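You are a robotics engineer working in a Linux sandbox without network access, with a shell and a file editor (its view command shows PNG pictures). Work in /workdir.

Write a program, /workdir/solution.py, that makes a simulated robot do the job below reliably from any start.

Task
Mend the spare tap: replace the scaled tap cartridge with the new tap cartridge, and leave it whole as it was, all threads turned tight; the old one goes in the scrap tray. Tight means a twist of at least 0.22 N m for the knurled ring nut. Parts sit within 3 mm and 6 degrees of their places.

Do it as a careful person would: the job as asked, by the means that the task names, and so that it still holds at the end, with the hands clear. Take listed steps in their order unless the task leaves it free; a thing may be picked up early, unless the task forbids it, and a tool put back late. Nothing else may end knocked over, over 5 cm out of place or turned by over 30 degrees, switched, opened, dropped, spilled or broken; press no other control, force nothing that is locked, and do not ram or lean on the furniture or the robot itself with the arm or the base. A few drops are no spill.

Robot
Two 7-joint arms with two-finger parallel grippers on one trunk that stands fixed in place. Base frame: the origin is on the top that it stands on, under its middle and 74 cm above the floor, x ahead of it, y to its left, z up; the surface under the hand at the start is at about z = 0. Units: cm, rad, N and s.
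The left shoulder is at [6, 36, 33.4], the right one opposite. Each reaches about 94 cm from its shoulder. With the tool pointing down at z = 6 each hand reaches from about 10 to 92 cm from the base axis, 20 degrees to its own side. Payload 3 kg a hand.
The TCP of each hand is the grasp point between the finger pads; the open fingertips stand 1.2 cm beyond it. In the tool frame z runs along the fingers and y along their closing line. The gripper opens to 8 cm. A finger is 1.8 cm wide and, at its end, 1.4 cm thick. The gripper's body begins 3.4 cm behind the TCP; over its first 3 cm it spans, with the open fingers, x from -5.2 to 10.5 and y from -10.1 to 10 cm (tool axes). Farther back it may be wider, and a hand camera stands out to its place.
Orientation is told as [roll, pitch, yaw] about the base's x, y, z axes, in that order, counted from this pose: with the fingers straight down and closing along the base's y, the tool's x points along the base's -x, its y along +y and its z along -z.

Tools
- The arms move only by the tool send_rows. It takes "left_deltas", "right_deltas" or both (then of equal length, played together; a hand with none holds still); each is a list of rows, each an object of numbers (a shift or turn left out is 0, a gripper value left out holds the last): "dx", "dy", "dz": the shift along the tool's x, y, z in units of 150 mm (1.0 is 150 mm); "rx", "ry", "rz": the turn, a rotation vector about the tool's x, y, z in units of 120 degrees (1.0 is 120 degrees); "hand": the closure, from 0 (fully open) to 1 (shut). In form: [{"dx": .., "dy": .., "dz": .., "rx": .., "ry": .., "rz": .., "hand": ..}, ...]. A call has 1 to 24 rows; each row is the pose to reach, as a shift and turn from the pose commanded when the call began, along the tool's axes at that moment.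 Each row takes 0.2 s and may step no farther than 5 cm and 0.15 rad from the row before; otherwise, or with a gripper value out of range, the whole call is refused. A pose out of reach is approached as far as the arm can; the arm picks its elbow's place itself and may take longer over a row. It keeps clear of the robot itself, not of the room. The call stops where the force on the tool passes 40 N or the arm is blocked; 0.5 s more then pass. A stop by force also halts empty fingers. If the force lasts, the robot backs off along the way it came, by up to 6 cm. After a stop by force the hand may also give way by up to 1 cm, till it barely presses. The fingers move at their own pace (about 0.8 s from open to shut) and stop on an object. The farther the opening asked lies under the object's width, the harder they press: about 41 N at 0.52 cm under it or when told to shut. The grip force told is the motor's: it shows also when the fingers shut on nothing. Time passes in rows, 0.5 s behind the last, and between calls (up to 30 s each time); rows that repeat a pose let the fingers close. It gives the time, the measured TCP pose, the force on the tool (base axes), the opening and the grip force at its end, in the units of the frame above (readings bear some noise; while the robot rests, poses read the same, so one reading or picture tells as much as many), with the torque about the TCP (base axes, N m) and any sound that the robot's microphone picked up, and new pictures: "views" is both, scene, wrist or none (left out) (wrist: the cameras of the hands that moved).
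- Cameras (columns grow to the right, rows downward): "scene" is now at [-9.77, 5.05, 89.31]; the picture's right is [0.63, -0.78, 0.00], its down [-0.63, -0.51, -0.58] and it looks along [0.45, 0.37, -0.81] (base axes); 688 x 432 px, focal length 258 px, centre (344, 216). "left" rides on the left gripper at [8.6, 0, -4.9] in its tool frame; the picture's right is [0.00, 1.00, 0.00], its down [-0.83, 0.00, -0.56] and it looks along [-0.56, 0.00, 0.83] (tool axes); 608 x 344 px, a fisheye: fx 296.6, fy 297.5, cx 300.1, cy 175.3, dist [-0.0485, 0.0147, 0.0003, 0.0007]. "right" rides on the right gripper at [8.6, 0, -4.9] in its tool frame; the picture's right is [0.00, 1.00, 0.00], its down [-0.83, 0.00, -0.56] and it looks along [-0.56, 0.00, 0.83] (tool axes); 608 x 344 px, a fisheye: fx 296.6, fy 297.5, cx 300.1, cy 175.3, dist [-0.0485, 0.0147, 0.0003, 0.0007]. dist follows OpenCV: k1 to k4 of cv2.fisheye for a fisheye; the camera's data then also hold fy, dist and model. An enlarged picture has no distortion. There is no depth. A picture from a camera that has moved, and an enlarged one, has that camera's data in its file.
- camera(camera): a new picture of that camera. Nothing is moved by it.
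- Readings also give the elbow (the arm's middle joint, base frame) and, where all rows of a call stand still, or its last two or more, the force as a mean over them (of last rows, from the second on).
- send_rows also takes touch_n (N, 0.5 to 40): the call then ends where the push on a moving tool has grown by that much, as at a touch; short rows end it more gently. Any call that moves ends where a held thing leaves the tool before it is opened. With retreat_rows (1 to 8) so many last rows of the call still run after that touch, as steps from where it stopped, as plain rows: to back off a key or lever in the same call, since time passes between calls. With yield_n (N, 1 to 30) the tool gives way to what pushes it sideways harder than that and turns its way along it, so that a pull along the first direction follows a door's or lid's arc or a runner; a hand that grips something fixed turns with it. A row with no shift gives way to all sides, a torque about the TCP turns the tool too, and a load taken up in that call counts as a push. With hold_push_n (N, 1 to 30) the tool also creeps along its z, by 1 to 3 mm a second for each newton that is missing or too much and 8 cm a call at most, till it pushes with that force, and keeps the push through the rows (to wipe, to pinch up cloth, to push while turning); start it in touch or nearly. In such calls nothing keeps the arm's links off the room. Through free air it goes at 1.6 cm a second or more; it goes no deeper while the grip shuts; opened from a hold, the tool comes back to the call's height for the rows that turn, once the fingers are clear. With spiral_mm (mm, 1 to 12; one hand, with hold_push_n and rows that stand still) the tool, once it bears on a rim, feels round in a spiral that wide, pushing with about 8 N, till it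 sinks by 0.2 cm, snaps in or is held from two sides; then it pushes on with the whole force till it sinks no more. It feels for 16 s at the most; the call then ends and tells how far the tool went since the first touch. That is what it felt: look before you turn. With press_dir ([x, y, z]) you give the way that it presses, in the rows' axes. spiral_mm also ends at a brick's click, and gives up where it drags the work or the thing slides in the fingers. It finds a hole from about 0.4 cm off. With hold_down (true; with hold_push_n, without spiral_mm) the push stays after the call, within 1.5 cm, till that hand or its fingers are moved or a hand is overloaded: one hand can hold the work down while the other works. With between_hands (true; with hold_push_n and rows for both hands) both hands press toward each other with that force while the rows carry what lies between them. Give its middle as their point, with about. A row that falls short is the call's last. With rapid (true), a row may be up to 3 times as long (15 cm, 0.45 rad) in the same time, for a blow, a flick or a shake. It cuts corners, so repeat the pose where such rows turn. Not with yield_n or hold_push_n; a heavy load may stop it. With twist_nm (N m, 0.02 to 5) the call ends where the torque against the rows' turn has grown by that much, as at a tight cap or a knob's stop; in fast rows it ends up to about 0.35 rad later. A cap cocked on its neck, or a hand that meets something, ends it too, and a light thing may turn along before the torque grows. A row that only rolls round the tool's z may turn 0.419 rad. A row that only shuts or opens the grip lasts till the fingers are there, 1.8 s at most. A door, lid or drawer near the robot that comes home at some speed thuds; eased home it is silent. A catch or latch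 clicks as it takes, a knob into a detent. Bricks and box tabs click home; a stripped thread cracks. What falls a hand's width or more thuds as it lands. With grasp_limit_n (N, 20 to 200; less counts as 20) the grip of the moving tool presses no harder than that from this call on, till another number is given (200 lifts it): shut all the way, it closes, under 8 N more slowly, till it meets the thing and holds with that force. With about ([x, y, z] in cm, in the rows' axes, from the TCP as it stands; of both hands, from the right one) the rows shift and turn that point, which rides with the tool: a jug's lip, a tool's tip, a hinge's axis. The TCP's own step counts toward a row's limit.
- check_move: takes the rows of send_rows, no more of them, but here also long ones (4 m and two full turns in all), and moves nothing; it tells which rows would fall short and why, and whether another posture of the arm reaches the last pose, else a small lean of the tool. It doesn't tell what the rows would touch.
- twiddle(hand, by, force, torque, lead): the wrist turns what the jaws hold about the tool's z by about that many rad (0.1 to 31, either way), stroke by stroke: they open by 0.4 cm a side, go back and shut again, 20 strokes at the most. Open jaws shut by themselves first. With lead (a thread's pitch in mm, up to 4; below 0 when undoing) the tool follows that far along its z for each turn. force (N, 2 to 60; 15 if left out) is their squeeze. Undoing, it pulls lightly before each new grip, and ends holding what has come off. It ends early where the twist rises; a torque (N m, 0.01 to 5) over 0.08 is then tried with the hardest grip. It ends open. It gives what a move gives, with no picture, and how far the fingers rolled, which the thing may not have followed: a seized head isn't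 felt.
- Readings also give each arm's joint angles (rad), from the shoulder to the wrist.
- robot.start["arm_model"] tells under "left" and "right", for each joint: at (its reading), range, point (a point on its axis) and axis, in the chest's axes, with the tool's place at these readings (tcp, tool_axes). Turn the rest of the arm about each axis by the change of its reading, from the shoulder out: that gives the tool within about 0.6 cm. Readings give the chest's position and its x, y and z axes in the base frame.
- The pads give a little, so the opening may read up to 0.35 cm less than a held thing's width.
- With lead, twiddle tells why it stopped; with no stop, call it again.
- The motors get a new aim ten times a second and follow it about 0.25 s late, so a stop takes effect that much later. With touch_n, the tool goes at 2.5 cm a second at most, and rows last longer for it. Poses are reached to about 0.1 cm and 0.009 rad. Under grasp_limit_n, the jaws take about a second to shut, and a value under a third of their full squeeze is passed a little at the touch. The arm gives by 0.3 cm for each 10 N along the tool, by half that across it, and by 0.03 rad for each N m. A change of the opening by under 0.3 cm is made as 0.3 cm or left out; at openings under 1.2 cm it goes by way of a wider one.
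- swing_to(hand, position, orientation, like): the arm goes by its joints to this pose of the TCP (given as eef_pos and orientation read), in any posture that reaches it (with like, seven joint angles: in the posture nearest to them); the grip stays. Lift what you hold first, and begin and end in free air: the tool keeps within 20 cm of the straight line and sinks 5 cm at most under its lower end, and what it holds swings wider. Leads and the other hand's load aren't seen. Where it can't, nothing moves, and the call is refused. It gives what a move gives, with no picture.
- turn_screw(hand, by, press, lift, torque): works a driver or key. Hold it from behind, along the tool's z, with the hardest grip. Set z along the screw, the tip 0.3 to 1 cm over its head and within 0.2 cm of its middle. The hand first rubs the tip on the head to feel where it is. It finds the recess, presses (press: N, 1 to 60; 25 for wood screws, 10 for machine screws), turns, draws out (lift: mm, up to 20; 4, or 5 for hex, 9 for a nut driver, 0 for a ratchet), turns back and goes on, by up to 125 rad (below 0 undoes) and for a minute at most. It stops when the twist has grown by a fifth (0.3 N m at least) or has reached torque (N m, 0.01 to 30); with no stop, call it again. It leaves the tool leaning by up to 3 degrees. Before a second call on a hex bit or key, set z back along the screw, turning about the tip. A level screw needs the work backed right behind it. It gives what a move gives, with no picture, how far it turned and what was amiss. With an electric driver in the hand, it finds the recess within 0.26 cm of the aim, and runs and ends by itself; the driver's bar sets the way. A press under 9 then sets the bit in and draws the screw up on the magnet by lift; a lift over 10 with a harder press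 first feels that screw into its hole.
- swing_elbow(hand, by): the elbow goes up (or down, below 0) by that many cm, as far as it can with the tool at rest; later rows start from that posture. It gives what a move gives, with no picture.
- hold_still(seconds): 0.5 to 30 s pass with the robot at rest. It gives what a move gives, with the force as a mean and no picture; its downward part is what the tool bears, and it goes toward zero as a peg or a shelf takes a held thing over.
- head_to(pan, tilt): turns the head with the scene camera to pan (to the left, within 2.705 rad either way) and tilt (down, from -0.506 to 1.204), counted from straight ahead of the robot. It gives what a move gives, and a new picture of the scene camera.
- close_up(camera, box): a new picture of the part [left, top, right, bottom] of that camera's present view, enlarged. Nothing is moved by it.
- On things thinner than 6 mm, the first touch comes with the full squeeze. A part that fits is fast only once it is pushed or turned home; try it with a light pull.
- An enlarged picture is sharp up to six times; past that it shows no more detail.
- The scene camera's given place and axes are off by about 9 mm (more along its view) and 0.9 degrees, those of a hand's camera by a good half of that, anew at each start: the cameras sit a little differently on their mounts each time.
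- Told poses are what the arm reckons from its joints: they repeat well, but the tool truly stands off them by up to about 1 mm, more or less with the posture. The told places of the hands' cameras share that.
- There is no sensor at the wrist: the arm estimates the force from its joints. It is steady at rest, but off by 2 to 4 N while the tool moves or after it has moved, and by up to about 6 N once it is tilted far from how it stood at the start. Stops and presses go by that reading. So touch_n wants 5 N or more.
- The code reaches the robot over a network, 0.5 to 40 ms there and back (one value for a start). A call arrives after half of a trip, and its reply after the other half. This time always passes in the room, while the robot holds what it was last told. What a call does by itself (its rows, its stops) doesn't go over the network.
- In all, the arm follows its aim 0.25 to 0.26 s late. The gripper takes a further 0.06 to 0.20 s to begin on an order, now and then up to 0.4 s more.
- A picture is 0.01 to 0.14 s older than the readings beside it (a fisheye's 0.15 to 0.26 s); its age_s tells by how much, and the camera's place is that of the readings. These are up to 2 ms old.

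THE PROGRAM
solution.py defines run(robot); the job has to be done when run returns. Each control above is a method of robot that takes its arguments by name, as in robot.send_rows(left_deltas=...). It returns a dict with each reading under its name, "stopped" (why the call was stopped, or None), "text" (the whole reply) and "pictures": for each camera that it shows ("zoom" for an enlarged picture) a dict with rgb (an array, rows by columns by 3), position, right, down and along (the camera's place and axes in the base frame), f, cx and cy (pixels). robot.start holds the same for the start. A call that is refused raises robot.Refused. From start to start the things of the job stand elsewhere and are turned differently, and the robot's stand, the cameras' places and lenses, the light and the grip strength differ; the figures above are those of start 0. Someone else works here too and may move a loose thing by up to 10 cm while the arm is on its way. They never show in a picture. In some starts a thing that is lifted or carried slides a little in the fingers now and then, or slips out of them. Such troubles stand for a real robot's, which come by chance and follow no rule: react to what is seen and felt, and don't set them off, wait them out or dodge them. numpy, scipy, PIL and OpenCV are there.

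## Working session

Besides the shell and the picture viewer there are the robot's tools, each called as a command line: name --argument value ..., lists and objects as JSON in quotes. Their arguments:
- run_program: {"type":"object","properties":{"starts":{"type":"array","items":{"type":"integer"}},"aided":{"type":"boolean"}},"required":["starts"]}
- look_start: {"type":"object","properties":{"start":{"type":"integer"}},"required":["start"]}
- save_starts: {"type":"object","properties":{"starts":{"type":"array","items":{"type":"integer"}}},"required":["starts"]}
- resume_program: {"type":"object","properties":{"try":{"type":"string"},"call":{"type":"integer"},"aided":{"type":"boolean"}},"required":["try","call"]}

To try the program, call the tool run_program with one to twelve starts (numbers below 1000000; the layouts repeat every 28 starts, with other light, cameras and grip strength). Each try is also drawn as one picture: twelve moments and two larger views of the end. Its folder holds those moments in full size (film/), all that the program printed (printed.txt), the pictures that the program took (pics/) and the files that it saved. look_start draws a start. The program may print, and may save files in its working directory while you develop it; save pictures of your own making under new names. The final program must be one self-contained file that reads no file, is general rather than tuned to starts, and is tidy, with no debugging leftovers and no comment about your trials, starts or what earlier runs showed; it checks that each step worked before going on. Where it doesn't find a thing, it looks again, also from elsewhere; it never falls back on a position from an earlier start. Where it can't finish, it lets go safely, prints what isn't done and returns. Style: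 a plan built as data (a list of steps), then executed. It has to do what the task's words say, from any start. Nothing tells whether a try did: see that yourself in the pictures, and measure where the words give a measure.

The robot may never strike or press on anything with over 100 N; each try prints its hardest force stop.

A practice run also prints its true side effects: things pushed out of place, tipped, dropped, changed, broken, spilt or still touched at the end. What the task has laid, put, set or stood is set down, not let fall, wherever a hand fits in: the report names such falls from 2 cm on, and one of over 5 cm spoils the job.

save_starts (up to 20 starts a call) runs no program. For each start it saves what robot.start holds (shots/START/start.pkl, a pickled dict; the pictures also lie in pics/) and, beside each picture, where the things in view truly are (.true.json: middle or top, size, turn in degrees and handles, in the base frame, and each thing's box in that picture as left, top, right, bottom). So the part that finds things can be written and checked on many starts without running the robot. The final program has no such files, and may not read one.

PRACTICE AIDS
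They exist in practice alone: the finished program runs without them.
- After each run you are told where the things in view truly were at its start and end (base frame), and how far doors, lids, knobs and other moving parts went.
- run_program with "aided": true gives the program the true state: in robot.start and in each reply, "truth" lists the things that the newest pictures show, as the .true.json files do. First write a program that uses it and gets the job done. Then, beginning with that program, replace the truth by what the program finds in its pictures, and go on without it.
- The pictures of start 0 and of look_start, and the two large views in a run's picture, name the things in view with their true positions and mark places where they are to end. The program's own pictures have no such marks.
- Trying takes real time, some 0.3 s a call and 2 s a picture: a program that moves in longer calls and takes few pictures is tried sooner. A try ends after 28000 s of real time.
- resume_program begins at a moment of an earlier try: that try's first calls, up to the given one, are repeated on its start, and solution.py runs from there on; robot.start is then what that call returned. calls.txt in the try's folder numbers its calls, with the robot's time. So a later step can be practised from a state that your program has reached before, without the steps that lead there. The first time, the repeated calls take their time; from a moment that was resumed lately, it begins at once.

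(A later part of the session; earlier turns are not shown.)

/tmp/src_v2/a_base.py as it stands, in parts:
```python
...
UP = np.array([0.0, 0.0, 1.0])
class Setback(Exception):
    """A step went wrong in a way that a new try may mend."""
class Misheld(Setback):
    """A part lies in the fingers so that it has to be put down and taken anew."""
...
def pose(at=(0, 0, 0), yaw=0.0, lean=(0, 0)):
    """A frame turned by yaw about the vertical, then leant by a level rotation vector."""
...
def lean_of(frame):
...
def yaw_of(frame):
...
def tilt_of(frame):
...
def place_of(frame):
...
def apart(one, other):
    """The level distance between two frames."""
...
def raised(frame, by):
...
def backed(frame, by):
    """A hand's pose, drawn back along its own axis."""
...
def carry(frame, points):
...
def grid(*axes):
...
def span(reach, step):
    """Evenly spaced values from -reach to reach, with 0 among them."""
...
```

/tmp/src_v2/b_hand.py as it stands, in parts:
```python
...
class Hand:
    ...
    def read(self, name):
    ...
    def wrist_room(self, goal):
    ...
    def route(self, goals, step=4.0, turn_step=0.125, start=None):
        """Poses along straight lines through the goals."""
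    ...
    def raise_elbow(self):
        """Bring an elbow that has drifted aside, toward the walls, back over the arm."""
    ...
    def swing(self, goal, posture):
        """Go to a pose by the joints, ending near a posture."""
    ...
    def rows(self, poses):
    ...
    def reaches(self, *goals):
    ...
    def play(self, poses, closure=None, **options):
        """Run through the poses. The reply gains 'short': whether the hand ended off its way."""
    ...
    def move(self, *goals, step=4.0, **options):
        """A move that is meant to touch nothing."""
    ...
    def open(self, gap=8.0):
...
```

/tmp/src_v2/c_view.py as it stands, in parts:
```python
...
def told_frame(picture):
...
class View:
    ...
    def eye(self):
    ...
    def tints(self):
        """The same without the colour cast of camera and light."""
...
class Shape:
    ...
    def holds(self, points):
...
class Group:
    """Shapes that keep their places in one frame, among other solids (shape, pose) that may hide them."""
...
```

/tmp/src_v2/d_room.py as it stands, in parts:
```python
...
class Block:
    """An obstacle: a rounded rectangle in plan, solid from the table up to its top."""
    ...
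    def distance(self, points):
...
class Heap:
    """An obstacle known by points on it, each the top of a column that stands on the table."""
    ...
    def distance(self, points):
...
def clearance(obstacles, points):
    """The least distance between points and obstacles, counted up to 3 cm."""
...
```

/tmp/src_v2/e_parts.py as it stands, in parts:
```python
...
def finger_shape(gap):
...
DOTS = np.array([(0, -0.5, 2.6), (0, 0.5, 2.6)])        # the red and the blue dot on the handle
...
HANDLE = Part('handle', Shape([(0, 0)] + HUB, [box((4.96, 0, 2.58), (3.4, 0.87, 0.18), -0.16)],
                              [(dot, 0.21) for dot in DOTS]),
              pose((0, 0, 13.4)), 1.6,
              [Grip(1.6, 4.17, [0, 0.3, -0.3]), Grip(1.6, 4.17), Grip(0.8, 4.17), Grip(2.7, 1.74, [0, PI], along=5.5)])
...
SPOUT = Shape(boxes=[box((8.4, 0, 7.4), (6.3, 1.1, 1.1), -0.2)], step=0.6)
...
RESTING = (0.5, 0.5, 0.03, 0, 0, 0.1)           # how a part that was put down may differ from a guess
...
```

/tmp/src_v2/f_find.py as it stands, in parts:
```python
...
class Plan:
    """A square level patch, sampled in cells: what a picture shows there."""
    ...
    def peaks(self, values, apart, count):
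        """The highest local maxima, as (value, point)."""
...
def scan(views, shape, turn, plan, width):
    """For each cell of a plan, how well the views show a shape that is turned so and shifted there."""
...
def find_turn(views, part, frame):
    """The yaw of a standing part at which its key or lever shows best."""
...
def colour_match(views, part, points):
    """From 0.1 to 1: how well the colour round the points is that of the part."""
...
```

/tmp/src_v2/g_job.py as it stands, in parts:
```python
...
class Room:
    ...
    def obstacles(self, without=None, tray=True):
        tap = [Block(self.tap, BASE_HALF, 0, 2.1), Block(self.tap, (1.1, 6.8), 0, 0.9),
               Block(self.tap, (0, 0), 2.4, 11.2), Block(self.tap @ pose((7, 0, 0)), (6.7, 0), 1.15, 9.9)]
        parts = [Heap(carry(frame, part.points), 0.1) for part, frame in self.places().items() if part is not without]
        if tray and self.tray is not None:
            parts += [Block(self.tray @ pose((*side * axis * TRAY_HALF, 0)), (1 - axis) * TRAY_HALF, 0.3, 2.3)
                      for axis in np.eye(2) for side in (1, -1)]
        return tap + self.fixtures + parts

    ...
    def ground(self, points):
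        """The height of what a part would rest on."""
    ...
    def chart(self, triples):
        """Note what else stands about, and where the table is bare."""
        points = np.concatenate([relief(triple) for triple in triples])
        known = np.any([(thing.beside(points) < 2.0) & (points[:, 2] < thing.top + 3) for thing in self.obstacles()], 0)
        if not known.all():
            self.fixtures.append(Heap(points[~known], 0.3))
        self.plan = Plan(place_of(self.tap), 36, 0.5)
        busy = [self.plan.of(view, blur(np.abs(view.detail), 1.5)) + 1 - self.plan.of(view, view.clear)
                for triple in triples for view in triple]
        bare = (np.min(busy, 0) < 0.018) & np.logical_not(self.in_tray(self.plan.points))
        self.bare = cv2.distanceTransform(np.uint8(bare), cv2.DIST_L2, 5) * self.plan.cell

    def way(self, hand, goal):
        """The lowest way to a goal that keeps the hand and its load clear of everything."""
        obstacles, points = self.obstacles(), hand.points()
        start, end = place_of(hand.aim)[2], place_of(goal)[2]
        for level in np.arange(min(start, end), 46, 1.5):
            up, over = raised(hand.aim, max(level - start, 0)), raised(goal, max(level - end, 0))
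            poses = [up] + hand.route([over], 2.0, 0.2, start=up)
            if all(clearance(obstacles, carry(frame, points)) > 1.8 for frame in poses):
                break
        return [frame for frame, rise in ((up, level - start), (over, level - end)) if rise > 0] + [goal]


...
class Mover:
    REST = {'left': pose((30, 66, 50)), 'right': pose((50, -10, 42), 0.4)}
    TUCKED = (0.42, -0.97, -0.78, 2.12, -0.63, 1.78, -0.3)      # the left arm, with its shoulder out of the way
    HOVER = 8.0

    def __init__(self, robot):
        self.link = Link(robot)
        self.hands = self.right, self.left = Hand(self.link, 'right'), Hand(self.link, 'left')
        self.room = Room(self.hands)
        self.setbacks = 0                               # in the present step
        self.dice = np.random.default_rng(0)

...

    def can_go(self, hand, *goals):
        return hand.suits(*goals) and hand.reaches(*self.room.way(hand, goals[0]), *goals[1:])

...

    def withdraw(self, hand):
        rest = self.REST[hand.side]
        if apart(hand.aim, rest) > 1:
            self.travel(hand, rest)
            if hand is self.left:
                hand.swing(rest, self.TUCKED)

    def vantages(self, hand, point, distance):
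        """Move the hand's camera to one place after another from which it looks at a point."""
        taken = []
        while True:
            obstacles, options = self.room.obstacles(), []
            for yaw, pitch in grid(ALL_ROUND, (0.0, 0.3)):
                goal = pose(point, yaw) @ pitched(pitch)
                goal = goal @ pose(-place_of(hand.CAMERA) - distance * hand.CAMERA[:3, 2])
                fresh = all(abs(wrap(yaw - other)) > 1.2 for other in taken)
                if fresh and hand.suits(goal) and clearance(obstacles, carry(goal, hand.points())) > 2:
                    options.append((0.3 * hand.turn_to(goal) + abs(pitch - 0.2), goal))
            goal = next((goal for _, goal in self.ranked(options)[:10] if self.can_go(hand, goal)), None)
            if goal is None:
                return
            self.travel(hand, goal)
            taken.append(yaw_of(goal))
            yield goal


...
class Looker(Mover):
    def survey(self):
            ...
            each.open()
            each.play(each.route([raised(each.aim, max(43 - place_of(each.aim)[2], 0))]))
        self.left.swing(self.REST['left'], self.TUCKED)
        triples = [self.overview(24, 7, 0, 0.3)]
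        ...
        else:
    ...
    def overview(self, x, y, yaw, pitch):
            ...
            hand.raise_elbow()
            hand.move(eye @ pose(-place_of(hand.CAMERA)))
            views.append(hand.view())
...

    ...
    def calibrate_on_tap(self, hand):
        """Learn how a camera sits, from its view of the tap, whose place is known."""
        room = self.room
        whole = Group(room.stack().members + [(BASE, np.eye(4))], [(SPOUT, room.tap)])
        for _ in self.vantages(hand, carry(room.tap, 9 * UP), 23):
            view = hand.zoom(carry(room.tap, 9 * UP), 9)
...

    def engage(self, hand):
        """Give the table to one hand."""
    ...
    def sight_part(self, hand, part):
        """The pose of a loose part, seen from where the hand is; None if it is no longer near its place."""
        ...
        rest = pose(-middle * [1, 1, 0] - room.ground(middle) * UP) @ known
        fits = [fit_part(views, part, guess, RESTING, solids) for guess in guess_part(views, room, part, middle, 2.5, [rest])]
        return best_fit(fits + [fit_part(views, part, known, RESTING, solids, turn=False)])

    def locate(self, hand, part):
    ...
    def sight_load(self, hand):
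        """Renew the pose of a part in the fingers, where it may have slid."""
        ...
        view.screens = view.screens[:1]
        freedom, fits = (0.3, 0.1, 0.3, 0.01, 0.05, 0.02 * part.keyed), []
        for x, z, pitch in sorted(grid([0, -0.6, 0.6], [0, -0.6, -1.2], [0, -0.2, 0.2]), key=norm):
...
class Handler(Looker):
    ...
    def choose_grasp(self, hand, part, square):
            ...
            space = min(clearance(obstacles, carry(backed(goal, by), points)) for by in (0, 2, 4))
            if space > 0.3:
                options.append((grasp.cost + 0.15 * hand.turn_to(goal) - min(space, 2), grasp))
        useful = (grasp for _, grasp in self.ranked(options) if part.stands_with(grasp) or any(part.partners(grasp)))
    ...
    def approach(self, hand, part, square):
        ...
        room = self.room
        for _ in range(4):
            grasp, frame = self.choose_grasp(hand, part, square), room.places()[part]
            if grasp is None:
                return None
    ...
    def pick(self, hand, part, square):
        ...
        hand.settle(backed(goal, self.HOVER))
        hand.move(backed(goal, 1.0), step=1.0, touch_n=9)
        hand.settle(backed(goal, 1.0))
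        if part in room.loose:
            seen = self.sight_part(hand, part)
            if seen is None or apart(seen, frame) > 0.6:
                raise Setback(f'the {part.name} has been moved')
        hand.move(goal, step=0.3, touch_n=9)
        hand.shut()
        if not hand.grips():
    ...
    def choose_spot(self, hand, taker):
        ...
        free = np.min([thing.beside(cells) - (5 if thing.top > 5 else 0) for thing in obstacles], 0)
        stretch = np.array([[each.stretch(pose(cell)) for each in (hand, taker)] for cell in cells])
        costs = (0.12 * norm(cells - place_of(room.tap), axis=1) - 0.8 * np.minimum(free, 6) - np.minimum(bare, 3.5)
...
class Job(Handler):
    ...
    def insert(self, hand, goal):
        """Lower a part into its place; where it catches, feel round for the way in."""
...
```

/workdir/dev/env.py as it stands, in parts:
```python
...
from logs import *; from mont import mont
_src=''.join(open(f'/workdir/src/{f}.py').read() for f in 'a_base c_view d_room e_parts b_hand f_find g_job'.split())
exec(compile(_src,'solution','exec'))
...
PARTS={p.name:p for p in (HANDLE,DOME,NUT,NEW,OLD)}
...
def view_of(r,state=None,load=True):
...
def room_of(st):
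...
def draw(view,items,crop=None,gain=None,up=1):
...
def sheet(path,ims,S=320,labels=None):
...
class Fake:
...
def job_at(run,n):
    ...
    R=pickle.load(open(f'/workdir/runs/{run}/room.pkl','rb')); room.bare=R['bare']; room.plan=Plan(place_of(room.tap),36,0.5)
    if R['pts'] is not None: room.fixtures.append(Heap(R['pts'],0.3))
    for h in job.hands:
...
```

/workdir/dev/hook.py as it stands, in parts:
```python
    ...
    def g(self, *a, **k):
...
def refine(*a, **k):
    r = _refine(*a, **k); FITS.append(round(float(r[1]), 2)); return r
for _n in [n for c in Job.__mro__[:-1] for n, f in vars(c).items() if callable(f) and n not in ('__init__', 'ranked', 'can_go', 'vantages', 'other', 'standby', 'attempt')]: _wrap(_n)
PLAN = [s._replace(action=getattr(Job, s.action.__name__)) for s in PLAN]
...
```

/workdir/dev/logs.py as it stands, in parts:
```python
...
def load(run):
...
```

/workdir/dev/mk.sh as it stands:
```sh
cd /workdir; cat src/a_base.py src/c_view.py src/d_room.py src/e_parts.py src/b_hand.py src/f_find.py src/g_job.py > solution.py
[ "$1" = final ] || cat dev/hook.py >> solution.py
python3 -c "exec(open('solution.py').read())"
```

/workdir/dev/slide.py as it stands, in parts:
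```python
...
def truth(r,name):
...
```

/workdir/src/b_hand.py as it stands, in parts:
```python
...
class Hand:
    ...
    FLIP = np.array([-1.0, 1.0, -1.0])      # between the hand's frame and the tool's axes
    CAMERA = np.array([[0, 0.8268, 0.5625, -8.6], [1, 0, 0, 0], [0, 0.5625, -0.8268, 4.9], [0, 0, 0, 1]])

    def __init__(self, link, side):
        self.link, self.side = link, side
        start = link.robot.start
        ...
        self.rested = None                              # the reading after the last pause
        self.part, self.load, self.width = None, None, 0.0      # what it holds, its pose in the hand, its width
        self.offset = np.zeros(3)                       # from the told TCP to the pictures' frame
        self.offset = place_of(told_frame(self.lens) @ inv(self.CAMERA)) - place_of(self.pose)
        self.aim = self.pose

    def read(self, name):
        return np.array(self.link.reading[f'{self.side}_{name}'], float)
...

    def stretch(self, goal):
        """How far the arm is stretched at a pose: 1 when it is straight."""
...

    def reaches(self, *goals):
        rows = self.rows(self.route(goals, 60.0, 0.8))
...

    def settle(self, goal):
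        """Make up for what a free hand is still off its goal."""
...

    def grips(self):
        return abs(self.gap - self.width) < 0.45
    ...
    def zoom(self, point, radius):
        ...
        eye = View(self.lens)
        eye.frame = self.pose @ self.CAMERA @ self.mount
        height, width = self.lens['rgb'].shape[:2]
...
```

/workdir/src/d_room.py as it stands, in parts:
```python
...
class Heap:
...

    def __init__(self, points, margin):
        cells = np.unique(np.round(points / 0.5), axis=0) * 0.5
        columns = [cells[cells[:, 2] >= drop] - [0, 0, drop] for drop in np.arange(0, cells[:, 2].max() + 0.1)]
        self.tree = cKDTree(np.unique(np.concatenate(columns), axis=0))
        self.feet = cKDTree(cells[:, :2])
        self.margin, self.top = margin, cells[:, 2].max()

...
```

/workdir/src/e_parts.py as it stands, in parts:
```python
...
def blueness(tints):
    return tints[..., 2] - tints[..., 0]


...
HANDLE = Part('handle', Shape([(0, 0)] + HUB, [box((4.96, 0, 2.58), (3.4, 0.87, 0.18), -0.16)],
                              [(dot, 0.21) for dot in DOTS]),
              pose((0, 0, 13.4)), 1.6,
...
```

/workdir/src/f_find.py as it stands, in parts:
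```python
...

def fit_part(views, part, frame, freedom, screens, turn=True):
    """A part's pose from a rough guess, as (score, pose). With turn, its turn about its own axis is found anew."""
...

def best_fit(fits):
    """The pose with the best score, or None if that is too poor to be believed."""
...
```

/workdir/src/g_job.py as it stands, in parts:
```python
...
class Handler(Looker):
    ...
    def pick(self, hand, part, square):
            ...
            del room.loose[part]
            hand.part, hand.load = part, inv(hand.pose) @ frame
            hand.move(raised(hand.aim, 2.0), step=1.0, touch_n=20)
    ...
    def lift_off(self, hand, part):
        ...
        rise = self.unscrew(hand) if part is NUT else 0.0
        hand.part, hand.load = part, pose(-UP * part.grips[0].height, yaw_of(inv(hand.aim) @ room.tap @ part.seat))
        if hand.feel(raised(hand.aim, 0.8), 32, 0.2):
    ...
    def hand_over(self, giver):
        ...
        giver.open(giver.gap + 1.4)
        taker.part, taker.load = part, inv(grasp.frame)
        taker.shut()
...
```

```bash
cd /workdir && cat > dev/ed.py <<'E'
def sub(path,*pairs):
    path='/workdir/src/'+path+'.py'; s=open(path).read()
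    for a,b in zip(pairs[::2],pairs[1::2]):
        assert s.count(a)==1,(s.count(a),a)
        s=s.replace(a,b)
    open(path,'w').write(s)
def between(path,a,b,new):
    path='/workdir/src/'+path+'.py'; s=open(path).read()
    assert s.count(a)==1,(s.count(a),a)
    i=s.index(a); j=s.index(b,i+len(a)) if b else len(s)
    open(path,'w').write(s[:i]+new+s[j:])
E
python3 - <<'E'
import sys; sys.path.insert(0,'dev')
from ed import *
sub('b_hand',
"""        self.offset = np.zeros(3)                       # from the told TCP to the pictures' frame
        self.offset = place_of(told_frame(self.lens) @ inv(self.CAMERA)) - place_of(self.pose)
""",
"""        self.offset = np.zeros(3)                       # from the told TCP to the pictures' frame
        miss, along = first.eye - place_of(self.pose @ self.CAMERA), first.frame[:3, 2]
        self.camera = self.CAMERA @ pose(UP * miss[2] / along[2])       # it may sit farther along its view
        self.offset = first.eye - place_of(self.pose @ self.camera)
""",
"eye.frame = self.pose @ self.CAMERA @ self.mount","eye.frame = self.pose @ self.camera @ self.mount")
between('b_hand','    def stretch(self, goal):','    def reaches(self',
'''    def arm_at(self, goal):
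        """How far the arm is stretched at a pose (1: straight), and how far its wrist is bent down."""
        wrist = carry(goal, [0, 0, 20.7]) - [*self.shoulder, self.shoulder_height]
        level = wrist - goal[:3, 2] * (wrist @ goal[:3, 2])
        wrist -= 8.8 * level / norm(level)
        length, out = norm(wrist), wrist[:2] / norm(wrist[:2])
        at_wrist = np.arccos(min((length ** 2 + self.FOREARM ** 2 - self.UPPER_ARM ** 2) / (2 * length * self.FOREARM), 1))
        forearm_slope = np.arcsin(wrist[2] / length) - at_wrist - 0.2
        return length / (self.FOREARM + self.UPPER_ARM), forearm_slope - np.arctan2(-goal[2, 2], -goal[:2, 2] @ out)

    def suits(self, *goals):
        """A quick guess whether poses are within the arm's length and the wrist's range."""
        for goal in goals:
            stretch, bend = self.arm_at(goal)
            if self.wrist_room(goal) < 0.3 or not 0.29 < stretch < 0.985 or bend < 0.15:
                return False
        return True

    @property
    def folded(self):
        """Whether the wrist has turned over, after which it cannot point the hand down everywhere."""
        twist, bend = self.read('joint angles')[4:6]
        return abs(twist) > 2.0 or bend < 0

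''')
sub('b_hand',"""[0, 0, 0, 1]])

    def __init__(self, link, side):""","""[0, 0, 0, 1]])
    UPPER_ARM, FOREARM = 32.7, 39.3

    def __init__(self, link, side):""")
sub('e_parts',"    return tints[..., 2] - tints[..., 0]\n","    return 1.5 * (tints[..., 2] - tints[..., 1])\n",
"[(dot, 0.21) for dot in DOTS]),","[(dot, 0.21) for dot in DOTS] * 3),")
sub('d_room',"""        cells = np.unique(np.round(points / 0.5), axis=0) * 0.5
        columns = [cells[cells[:, 2] >= drop] - [0, 0, drop] for drop in np.arange(0, cells[:, 2].max() + 0.1)]
""","""        cells = np.unique(np.round(points / cell), axis=0) * cell
        columns = [cells[cells[:, 2] >= drop] - drop * UP for drop in np.arange(0, cells[:, 2].max() + 0.1, 2 * cell)]
""","    def __init__(self, points, margin):","    def __init__(self, points, cell):",
"self.margin, self.top = margin, cells[:, 2].max()","self.margin, self.top = cell / 2, cells[:, 2].max()")
between('f_find','def fit_part(','def best_fit(',
'''def fit_part(views, part, guess, freedom, screens):
    """A part's pose from a rough guess, whose turn about the part's axis may be wrong, as (score, pose)."""
    def fit(shape, start):
        return refine(views, Group([(shape, np.eye(4))], screens), start, freedom, pose(carry(start, part.middle)))

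    fits = [fit(part.shape, guess)]
    if part.keyed:
        frame, score = fit(part.round, guess)
        if score > 0.12:
            fits.append(fit(part.shape, find_turn(views, part, frame)))
    frame, score = max(fits, key=lambda each: each[1])
    return score * colour_match(views, part, carry(frame, [part.middle]))[0] ** 0.5, frame


def guess_part(views, room, part, centre, reach, rests):
    """Rough poses at which a part may rest near a point, the likeliest first."""
    cell = np.clip(reach / 15, 0.15, 0.3)
    plan = Plan(centre * [1, 1, 0], reach, cell)
    plan.points[..., 2] = room.ground(plan.points)
    middles = plan.points + 1.5 * UP
    vacant = np.min([thing.distance(middles) for thing in room.obstacles(part, tray=False)], 0) > 0.9
    weight = colour_match(views, part, middles) * vacant
    guesses = [(score, pose(place) @ rest) for rest in rests for score, place
               in plan.peaks(scan(views, part.round, rest, plan, 0.6 * cell) * weight, min(reach / 5, 2), 4)]
    return [frame for _, frame in sorted(guesses, key=lambda guess: -guess[0])]


''')
sub('g_job',
"""               Block(self.tap, (0, 0), 2.4, 11.2), Block(self.tap @ pose((7, 0, 0)), (6.7, 0), 1.15, 9.9)]
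        parts = [Heap(carry(frame, part.points), 0.1) for""","""               Block(self.tap, (0, 0), 2.4, 11.2), Heap(carry(self.tap, SPOUT.creases[0]), 0.25)]
        parts = [Heap(carry(frame, part.points), 0.25) for""",
"Heap(points[~known], 0.3)","Heap(points[~known], 0.5)",
"each.stretch(pose(cell))","each.arm_at(pose(cell))[0]",
"goal @ pose(-place_of(hand.CAMERA) - distance * hand.CAMERA[:3, 2])","goal @ pose(-carry(hand.camera, distance * UP))",
"eye @ pose(-place_of(hand.CAMERA))","eye @ pose(-place_of(hand.camera))")
between('g_job','    def way(self, hand, goal):','\n\n# -----',
'''    def way(self, hand, *goals):
        """The lowest way through goals that keeps the hand and its load clear of everything."""
        obstacles, points, way = self.obstacles(), hand.points(), []
        for start, goal in zip((hand.aim, *goals), goals):
            low, high = sorted((place_of(start)[2], place_of(goal)[2]))
            for level in np.arange(low, max(high, 44) + 1.5, 1.5):
                up, over = (raised(end, max(level - place_of(end)[2], 0)) for end in (start, goal))
                poses = [up] + hand.route([over], 2.0, 0.2, start=up)
                if all(clearance(obstacles, carry(frame, points)) > 1.8 for frame in poses):
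                    break
            way += [frame for frame, end in ((up, start), (over, goal)) if level > place_of(end)[2]] + [goal]
        return way
''')
sub('g_job',"""    TUCKED = (0.42, -0.97, -0.78, 2.12, -0.63, 1.78, -0.3)      # the left arm, with its shoulder out of the way
""","""    OPEN = {'left': (38, 42, 26), 'right': (36, 6, 26)}         # where a hand can turn without meeting the other arm
    UPRIGHT = (0, 0, 0, 2.0, 0, 1.3, 0)                         # the usual posture of an arm
    TUCKED = (0.42, -0.97, -0.78, 2.12, -0.63, 1.78, -0.3)      # the left arm, with its shoulder out of the way
""")
between('g_job','    def can_go(self','    def withdraw(',
'''    def find_way(self, hand, goal, *further):
        """A way to a goal that the arm can follow, and go on from through further poses; or None."""
        if hand.suits(goal, *further):
            for goals in ([goal], [pose(self.OPEN[hand.side], yaw_of(goal)), goal]):
                way = self.room.way(hand, *goals)
                if hand.reaches(*way, *further):
                    return way
        return None

    def travel(self, hand, goal):
        if hand.folded:
            hand.rise_to(36)
            hand.swing(self.REST[hand.side], self.UPRIGHT)
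        hand.raise_elbow()
        way = self.find_way(hand, goal)
        if way is None:
            raise Setback(f'the {hand.side} hand finds no way')
        hand.move(*way)

''')
s=open('src/g_job.py').read().replace('self.can_go(','self.find_way('); open('src/g_job.py','w').write(s)
sub('g_job',"            each.play(each.route([raised(each.aim, max(43 - place_of(each.aim)[2], 0))]))\n","            each.rise_to(43)\n",
"""        fits = [fit_part(views, part, guess, RESTING, solids) for guess in guess_part(views, room, part, middle, 2.5, [rest])]
        return best_fit(fits + [fit_part(views, part, known, RESTING, solids, turn=False)])
""","""        guesses = [known] + guess_part(views, room, part, middle, 2.5, [rest])
        return best_fit(fit_part(views, part, guess, RESTING, solids) for guess in guesses)
""")
sub('b_hand',"    def settle(self, goal):",'''    def rise_to(self, height):
        self.play(self.route([raised(self.aim, max(height - place_of(self.aim)[2], 0))]))

    def settle(self, goal):''')
between('g_job','        freedom, fits = (0.3, 0.1, 0.3','\n\n# -----',
'''        down = pose() @ frame[:3, :3].T[:, 2] if False else -frame[2, :3] * [1, 0, 1]
''')
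between('g_job',"        down = pose() @",'\n\n# -----',
'''        down, freedom = -frame[2, :3] * [1, 0, 1], (0.15, 0.1, 0.2, 0.01, 0.03, 0.02 * part.keyed)
        slid = [pose(by * down) for by in (0, 0.4, 0.8, 1.2, 1.6, -0.4)]
        askew = [pose((x, 0, z), lean=(0, pitch)) for x, z, pitch in grid(span(0.6, 0.6), (0, -0.6, -1.2), span(0.2, 0.2))]
        for changes in (slid, askew):
            seen = best_fit(refine([view], part.shape, frame @ change @ hand.load, freedom, frame)[::-1]
                            for change in changes)
            if seen is not None:
                hand.load = inv(frame) @ seen
                return
        raise Misheld(f'the {part.name} does not sit in the fingers as it should')
''')
sub('g_job',"""        for _ in range(4):
            grasp, frame = self.choose_grasp""","""        for _ in range(4):
            self.engage(hand)
            grasp, frame = self.choose_grasp""",
"""        room = self.room
        self.engage(hand)
        grasp = self.approach""","""        room = self.room
        grasp = self.approach""",
"""        hand.move(backed(goal, 1.0), step=1.0, touch_n=9)
        hand.settle(backed(goal, 1.0))
        if part in room.loose:
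            seen = self.sight_part(hand, part)
            if seen is None or apart(seen, frame) > 0.6:
                raise Setback(f'the {part.name} has been moved')
        hand.move(goal, step=0.3, touch_n=9)
""","""        hand.move(backed(goal, 2.6), step=1.0, touch_n=9)
        if part in room.loose:
            seen = self.sight_part(hand, part)
            if seen is None or apart(seen, frame) > 1.0:
                raise Setback(f'the {part.name} has been moved')
            shift = pose(place_of(seen) - place_of(frame))
            frame, goal = shift @ frame, shift @ goal
        hand.settle(backed(goal, 2.6))
        hand.move(goal, step=0.4, touch_n=9)
""",
"            if space > 0.3:\n                options.append((grasp.cost","            if space > 0.2:\n                options.append((grasp.cost")
E
sed -i "s/'ranked', 'can_go'/'ranked', 'find_way'/" dev/hook.py; sed -i "s/Heap(R\['pts'\],0.3)/Heap(R['pts'],0.5)/" dev/env.py; sh dev/mk.sh
cat > dev/t_sight.py <<'E'
import sys,glob,os,time
exec(open('/workdir/dev/env.py').read())
from slide import truth
def centre(part,f):
    return carry(f,{'handle':(3.33,0,1.7),'dome cover':(0,0,1.1),'ring nut':(0,0,1.17)}.get(part.name,(0.175,0,4.2)))
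if __name__=='__main__':
  kind=sys.argv[1]; rows={}
  for d in sorted(sum([glob.glob(f'/workdir/runs/{p}*') for p in sys.argv[2:]],[])):
    run=os.path.basename(d)
    if not os.path.exists(d+'/log.pkl'): continue
    L=load(run)
    for r in L:
        if r['name']!='close_up' or not r['tag'].split('/')[-1].startswith(kind): continue
        job=job_at(run,r['n']-1) if False else None
        side=r['args']['camera']; st=r['state']; view=view_of(r)
        job=Job(Fake(pickle.load(open(f"/workdir/shots/{int(run.split('start')[1])%28}/start.pkl",'rb')))); job.room=room_of(st)
        h=st['hands'][side]
        class H: pose=h['pose']; part=h['part'] and PARTS[h['part']]; load=h['load']; zoom=staticmethod(lambda *a:view)
        sc=[]; _b=best_fit
        def best_fit(fits):
            fits=list(fits); sc.append(max(f[0] for f in fits)); return _b(fits)
        t0=time.time()
        try:
            if kind=='sight_load': part=H.part; job.sight_load(H); f=H.pose@H.load
            else: part=PARTS[r['tag'].split(':')[-1]]; f=job.sight_part(H,part)
        except Misheld: f=None
        best_fit=_b
        t=truth(r,part.name)
        if t is None: continue
        err=np.full(3,9.) if f is None else (centre(part,f)-t['centre'])@h['pose'][:3,:3]
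        rows.setdefault(part.name,[]).append([*err,sc[-1],time.time()-t0])
        if norm(err)>0.35 or sc[-1]<0.24: print(run,r['n'],part.name,err,np.round(sc,2),'h',round(h['pose'][2,3],1),'' if f is None else round(tilt_of(f),2),t['tilt'])
  for k,v in rows.items():
    v=np.array(v); g=norm(v[:,:3],axis=1)<0.6; print(k,len(v),g.sum(),'mean',v[g,:3].mean(0),'sd',v[g,:3].std(0),'score',np.percentile(v[g,3],[0,10,50]),'t',v[:,4].mean().round(2))
E
python3 dev/t_sight.py sight_load 023 025_start{1,5,6,7,8,11,15}[!0-9]* 025_start{5,6,7,8,11,15} 2>&1 | tail -30
```

```text
023_start4 291 handle [ 0.31  0.04 -0.16] [0.5] h 18.8 0.0 1
025_start11 65 handle [ 0.58  0.09 -0.14] [0.42] h 4.9 0.01 3
025_start15 65 handle [ 0.41  0.03 -0.16] [0.37] h 4.8 0.01 3
025_start5 347 handle [ 0.34  0.01 -0.1 ] [0.46] h 18.8 0.01 1
025_start6 73 handle [ 0.06 -0.01  0.92] [0.35] h 7.8 0.0 15
handle 53 51 mean [ 0.07 -0.   -0.03] sd [0.12 0.08 0.09] score [0.32 0.38 0.45] t 0.17
dome cover 54 54 mean [-0.03 -0.01 -0.04] sd [0.11 0.08 0.06] score [0.37 0.4  0.44] t 0.16
ring nut 53 53 mean [-0.09  0.01 -0.01] sd [0.09 0.08 0.06] score [0.34 0.38 0.42] t 0.13
scaled cartridge 35 35 mean [ 0.02  0.05 -0.02] sd [0.09 0.08 0.05] score [0.33 0.36 0.41] t 0.26
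new cartridge 50 50 mean [ 0.02  0.   -0.03] sd [0.1  0.1  0.08] score [0.33 0.47 0.5 ] t 0.26
```

```bash
cd /workdir && python3 dev/t_sight.py sight_part 025 2>&1 | tail -40
```

```text
025_start11 229 ring nut [9. 9. 9.] [0.05] h 3.3  0
025_start11 236 ring nut [9. 9. 9.] [0.03] h 10.3  0
025_start5 317 handle [9. 9. 9.] [0.04] h 8.4  0
025_start8 172 new cartridge [9. 9. 9.] [0.06] h 15.6  0
025_start8 176 new cartridge [9. 9. 9.] [0.05] h 15.6  0
025_start8 193 new cartridge [9. 9. 9.] [0.05] h 15.6  0
025_start8 217 new cartridge [9. 9. 9.] [0.05] h 9.6  0
handle 29 28 mean [-0.01 -0.01  0.  ] sd [0.11 0.08 0.01] score [0.25 0.35 0.52] t 1.42
dome cover 17 17 mean [-0.03 -0.02  0.  ] sd [0.08 0.08 0.02] score [0.28 0.41 0.5 ] t 0.25
ring nut 23 21 mean [-0.03 -0.   -0.03] sd [0.09 0.12 0.01] score [0.3  0.35 0.44] t 0.23
scaled cartridge 8 8 mean [ 0.06  0.05 -0.  ] sd [0.1  0.09 0.  ] score [0.32 0.34 0.39] t 1.62
new cartridge 35 31 mean [ 0.    0.01 -0.02] sd [0.14 0.1  0.02] score [0.3  0.42 0.49] t 1.82
```

```bash
cd /workdir && python3 - <<'E'
exec(open('dev/env.py').read())
from slide import truth
ims=[]
for run,n in [('023_start4',291),('025_start5',347),('025_start11',65),('025_start15',65)]:
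    L=load(run); r=L[n-1]; view=view_of(r); h=r['state']['hands']['right']
    job=Job(Fake(pickle.load(open("shots/0/start.pkl",'rb'))))
    class H: pose=h['pose']; part=HANDLE; load=h['load']; zoom=staticmethod(lambda *a:view)
    job.sight_load(H); t=truth(r,'handle')
    tf=pose(t['centre'],np.radians(t['yaw']+180))@pose((-3.33,0,-1.7))
    print(run,place_of(h['load']),place_of(H.load),lean_of(H.load),place_of(inv(h['pose'])@tf), place_of(r['state']['tap']))
    ims.append(draw(view,[(HANDLE.shape,H.pose@H.load)]))
sheet('/tmp/a.png',ims,640)
E
```

```text
023_start4 [ 0.21 -0.01 -1.77] [ 0.26 -0.02 -1.81] [ 0.   -0.02] [-0.04 -0.04 -1.66] [35.45 25.59  0.  ]
025_start5 [ 0.22  0.01 -1.78] [ 0.23 -0.03 -1.75] [-0.   -0.02] [-0.11 -0.06 -1.64] [35.59 35.62  0.  ]
025_start11 [ 0.52  0.   -1.9 ] [ 0.49 -0.   -1.88] [0.   0.01] [-0.07 -0.1  -1.77] [35.39 25.6   0.  ]
025_start15 [ 0.44 -0.   -1.7 ] [ 0.41 -0.03 -1.74] [-0.  0.] [-0.02 -0.07 -1.56] [35.41 35.47  0.  ]
```

View /tmp/a.png

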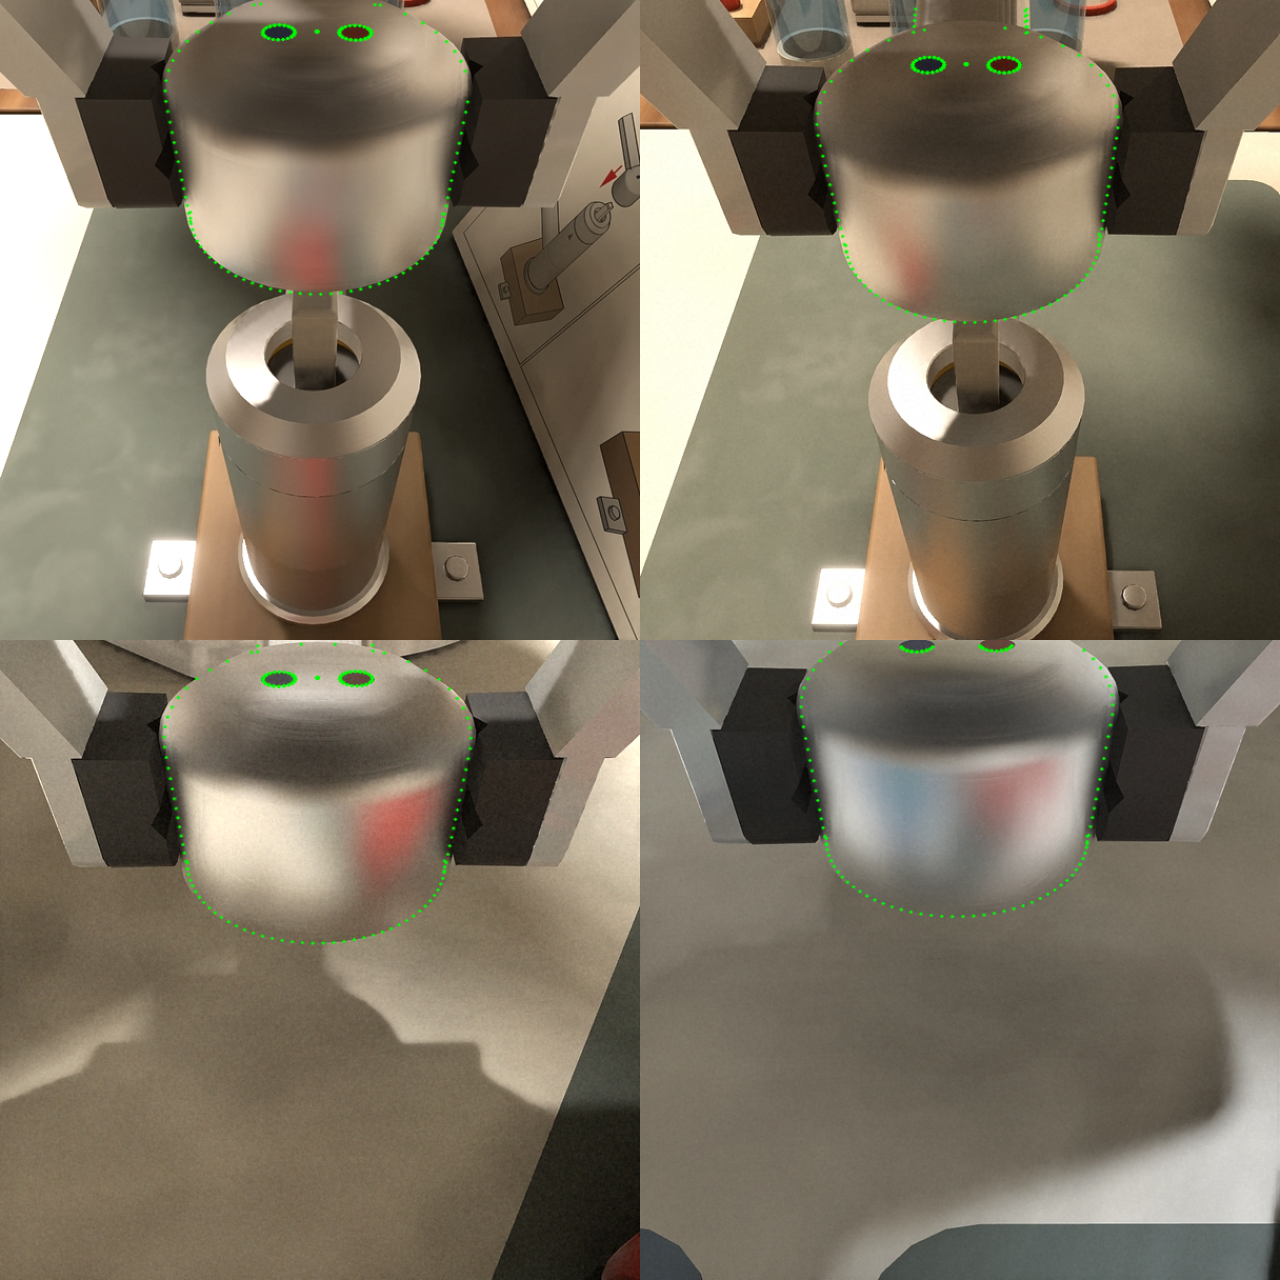

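```bash
cd /workdir && cat > dev/t_load.py <<'E'
import sys,glob,os,time
exec(open('/workdir/dev/env.py').read())
from slide import truth
from t_sight import centre
data=[]
for d in sorted(glob.glob('/workdir/runs/02[35]*')):
    run=os.path.basename(d)
    if 'start13' in run: continue
    L=load(run); first={}; bias=None
    for r in L:
        if not r['state']: continue
        for s,h in r['state']['hands'].items():
            if h['part'] is None: first.pop(s,None)
            else: first.setdefault(s,h['load'])
        if r['name']=='close_up' and r['tag'].split('/')[-1].startswith('sight_load'):
            s=r['args']['camera']; h=r['state']['hands'][s]; t=truth(r,h['part'])
            tap=place_of(r['state']['tap']); bias=(tap-np.round((tap-0.5)/5)*5-0.5)*[1,1,0]
            if t: data.append((run,r['n'],view_of(r,load=False),h,first[s],np.array(t['centre'])+bias))
for narrow,fx in [(0,0.15),(0.3,0.15),(0.3,0.05),(0.6,0.05),(0,0.03)]:
    rows={}
    for run,n,view,h,ld,c in data:
        part=PARTS[h['part']]; frame=h['pose']; view.screens=[(finger_shape(h['gap']-narrow),frame)]
        down,freedom=-frame[2,:3]*[1,0,1],(fx,0.1,0.2,0.01,0.02,0.02*part.keyed)
        s,f=max((refine([view],part.shape,frame@pose(by*down)@ld,freedom,frame)[::-1] for by in (0,0.4,0.8,1.2)),key=lambda x:x[0])
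        rows.setdefault(part.name,[]).append([*((centre(part,f)-c)@frame[:3,:3]),s])
    print(narrow,fx)
    for k,v in rows.items():
        v=np.array(v); print('  ',k[:6],len(v),'mean',v[:,:3].mean(0),'sd',v[:,:3].std(0),'max',np.abs(v[:,:3]).max(0),'score',np.percentile(v[:,3],[0,50]))
E
python3 dev/t_load.py
```

```text
0 0.15
   handle 57 mean [0.01 0.01 0.01] sd [0.06 0.05 0.1 ] max [0.13 0.13 0.18] score [0.31 0.43]
   dome c 58 mean [-0.04 -0.   -0.04] sd [0.07 0.05 0.06] max [0.18 0.13 0.15] score [0.37 0.44]
   ring n 57 mean [-0.06  0.01 -0.02] sd [0.06 0.05 0.05] max [0.18 0.12 0.14] score [0.33 0.41]
   scaled 37 mean [ 0.03 -0.01 -0.02] sd [0.06 0.04 0.05] max [0.15 0.1  0.16] score [0.32 0.41]
   new ca 54 mean [ 0.01  0.   -0.03] sd [0.08 0.07 0.07] max [0.19 0.24 0.25] score [0.33 0.5 ]
0.3 0.15
   handle 57 mean [-0.    0.01  0.01] sd [0.06 0.05 0.1 ] max [0.15 0.13 0.18] score [0.28 0.44]
   dome c 58 mean [-0.03 -0.   -0.04] sd [0.07 0.05 0.06] max [0.19 0.13 0.16] score [0.37 0.45]
   ring n 57 mean [-0.05  0.01 -0.03] sd [0.06 0.05 0.05] max [0.17 0.14 0.15] score [0.32 0.41]
   scaled 37 mean [ 0.03 -0.01 -0.02] sd [0.06 0.04 0.05] max [0.15 0.1  0.16] score [0.34 0.42]
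   new ca 54 mean [ 0.    0.   -0.03] sd [0.08 0.07 0.07] max [0.2  0.24 0.25] score [0.33 0.51]
0.3 0.05
   handle 57 mean [-0.04  0.01  0.03] sd [0.05 0.05 0.1 ] max [0.16 0.13 0.19] score [0.28 0.43]
   dome c 58 mean [-0.03 -0.   -0.04] sd [0.05 0.05 0.05] max [0.24 0.14 0.13] score [0.34 0.43]
   ring n 57 mean [-0.01  0.01 -0.05] sd [0.07 0.05 0.05] max [0.18 0.14 0.17] score [0.29 0.4 ]
   scaled 37 mean [ 0.02 -0.01 -0.01] sd [0.05 0.04 0.05] max [0.15 0.1  0.1 ] score [0.31 0.42]
   new ca 54 mean [ 0.    0.   -0.03] sd [0.07 0.07 0.05] max [0.23 0.24 0.27] score [0.31 0.51]
0.6 0.05
   handle 57 mean [-0.04  0.01  0.03] sd [0.05 0.05 0.1 ] max [0.16 0.13 0.19] score [0.28 0.43]
   dome c 58 mean [-0.03 -0.   -0.04] sd [0.05 0.05 0.05] max [0.24 0.14 0.13] score [0.34 0.43]
   ring n 57 mean [-0.01  0.01 -0.05] sd [0.07 0.05 0.05] max [0.18 0.14 0.17] score [0.29 0.4 ]
   scaled 37 mean [ 0.02 -0.01 -0.02] sd [0.05 0.04 0.05] max [0.15 0.1  0.11] score [0.33 0.42]
   new ca 54 mean [ 0.    0.   -0.03] sd [0.07 0.07 0.05] max [0.23 0.24 0.28] score [0.28 0.51]
0 0.03
   handle 57 mean [-0.04  0.01  0.03] sd [0.05 0.05 0.1 ] max [0.17 0.13 0.19] score [0.3  0.42]
   dome c 58 mean [-0.03  0.   -0.04] sd [0.06 0.05 0.05] max [0.25 0.13 0.13] score [0.31 0.41]
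   ring n 57 mean [-0.01  0.01 -0.05] sd [0.07 0.05 0.05] max [0.18 0.13 0.17] score [0.28 0.39]
   scaled 37 mean [ 0.02 -0.01 -0.01] sd [0.05 0.04 0.05] max [0.15 0.1  0.1 ] score [0.31 0.4 ]
   new ca 54 mean [ 0.01  0.   -0.04] sd [0.08 0.07 0.06] max [0.24 0.24 0.28] score [0.3  0.49]
```

```bash
cd /workdir && python3 - <<'E'
import sys; sys.path.insert(0,'dev')
from ed import *
sub('b_hand',"""        self.part, self.load, self.width = None, None, 0.0      # what it holds, its pose in the hand, its width
""","""        self.part, self.width = None, 0.0               # what it holds, and how wide that is
        self.load = self.gripped = None                 # the part's pose in the hand: now, and when it was taken
""","    def grips(self):","""    def holds(self, part, load):
        self.part, self.load, self.gripped = part, load, load

    def grips(self):""")
sub('g_job',"hand.part, hand.load = part, inv(hand.pose) @ frame","hand.holds(part, inv(hand.pose) @ frame)",
"hand.part, hand.load = part, pose(-UP * part.grips[0].height, yaw_of(inv(hand.aim) @ room.tap @ part.seat))","hand.holds(part, pose(-UP * part.grips[0].height, yaw_of(inv(hand.aim) @ room.tap @ part.seat)))",
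"taker.part, taker.load = part, inv(grasp.frame)","taker.holds(part, inv(grasp.frame))",
"frame @ change @ hand.load, freedom","frame @ change @ hand.gripped, freedom",
"(0.15, 0.1, 0.2, 0.01, 0.03, 0.02 * part.keyed)","(0.12, 0.1, 0.2, 0.01, 0.02, 0.02 * part.keyed)")
E
sh dev/mk.sh
```

```text
(no output)
```

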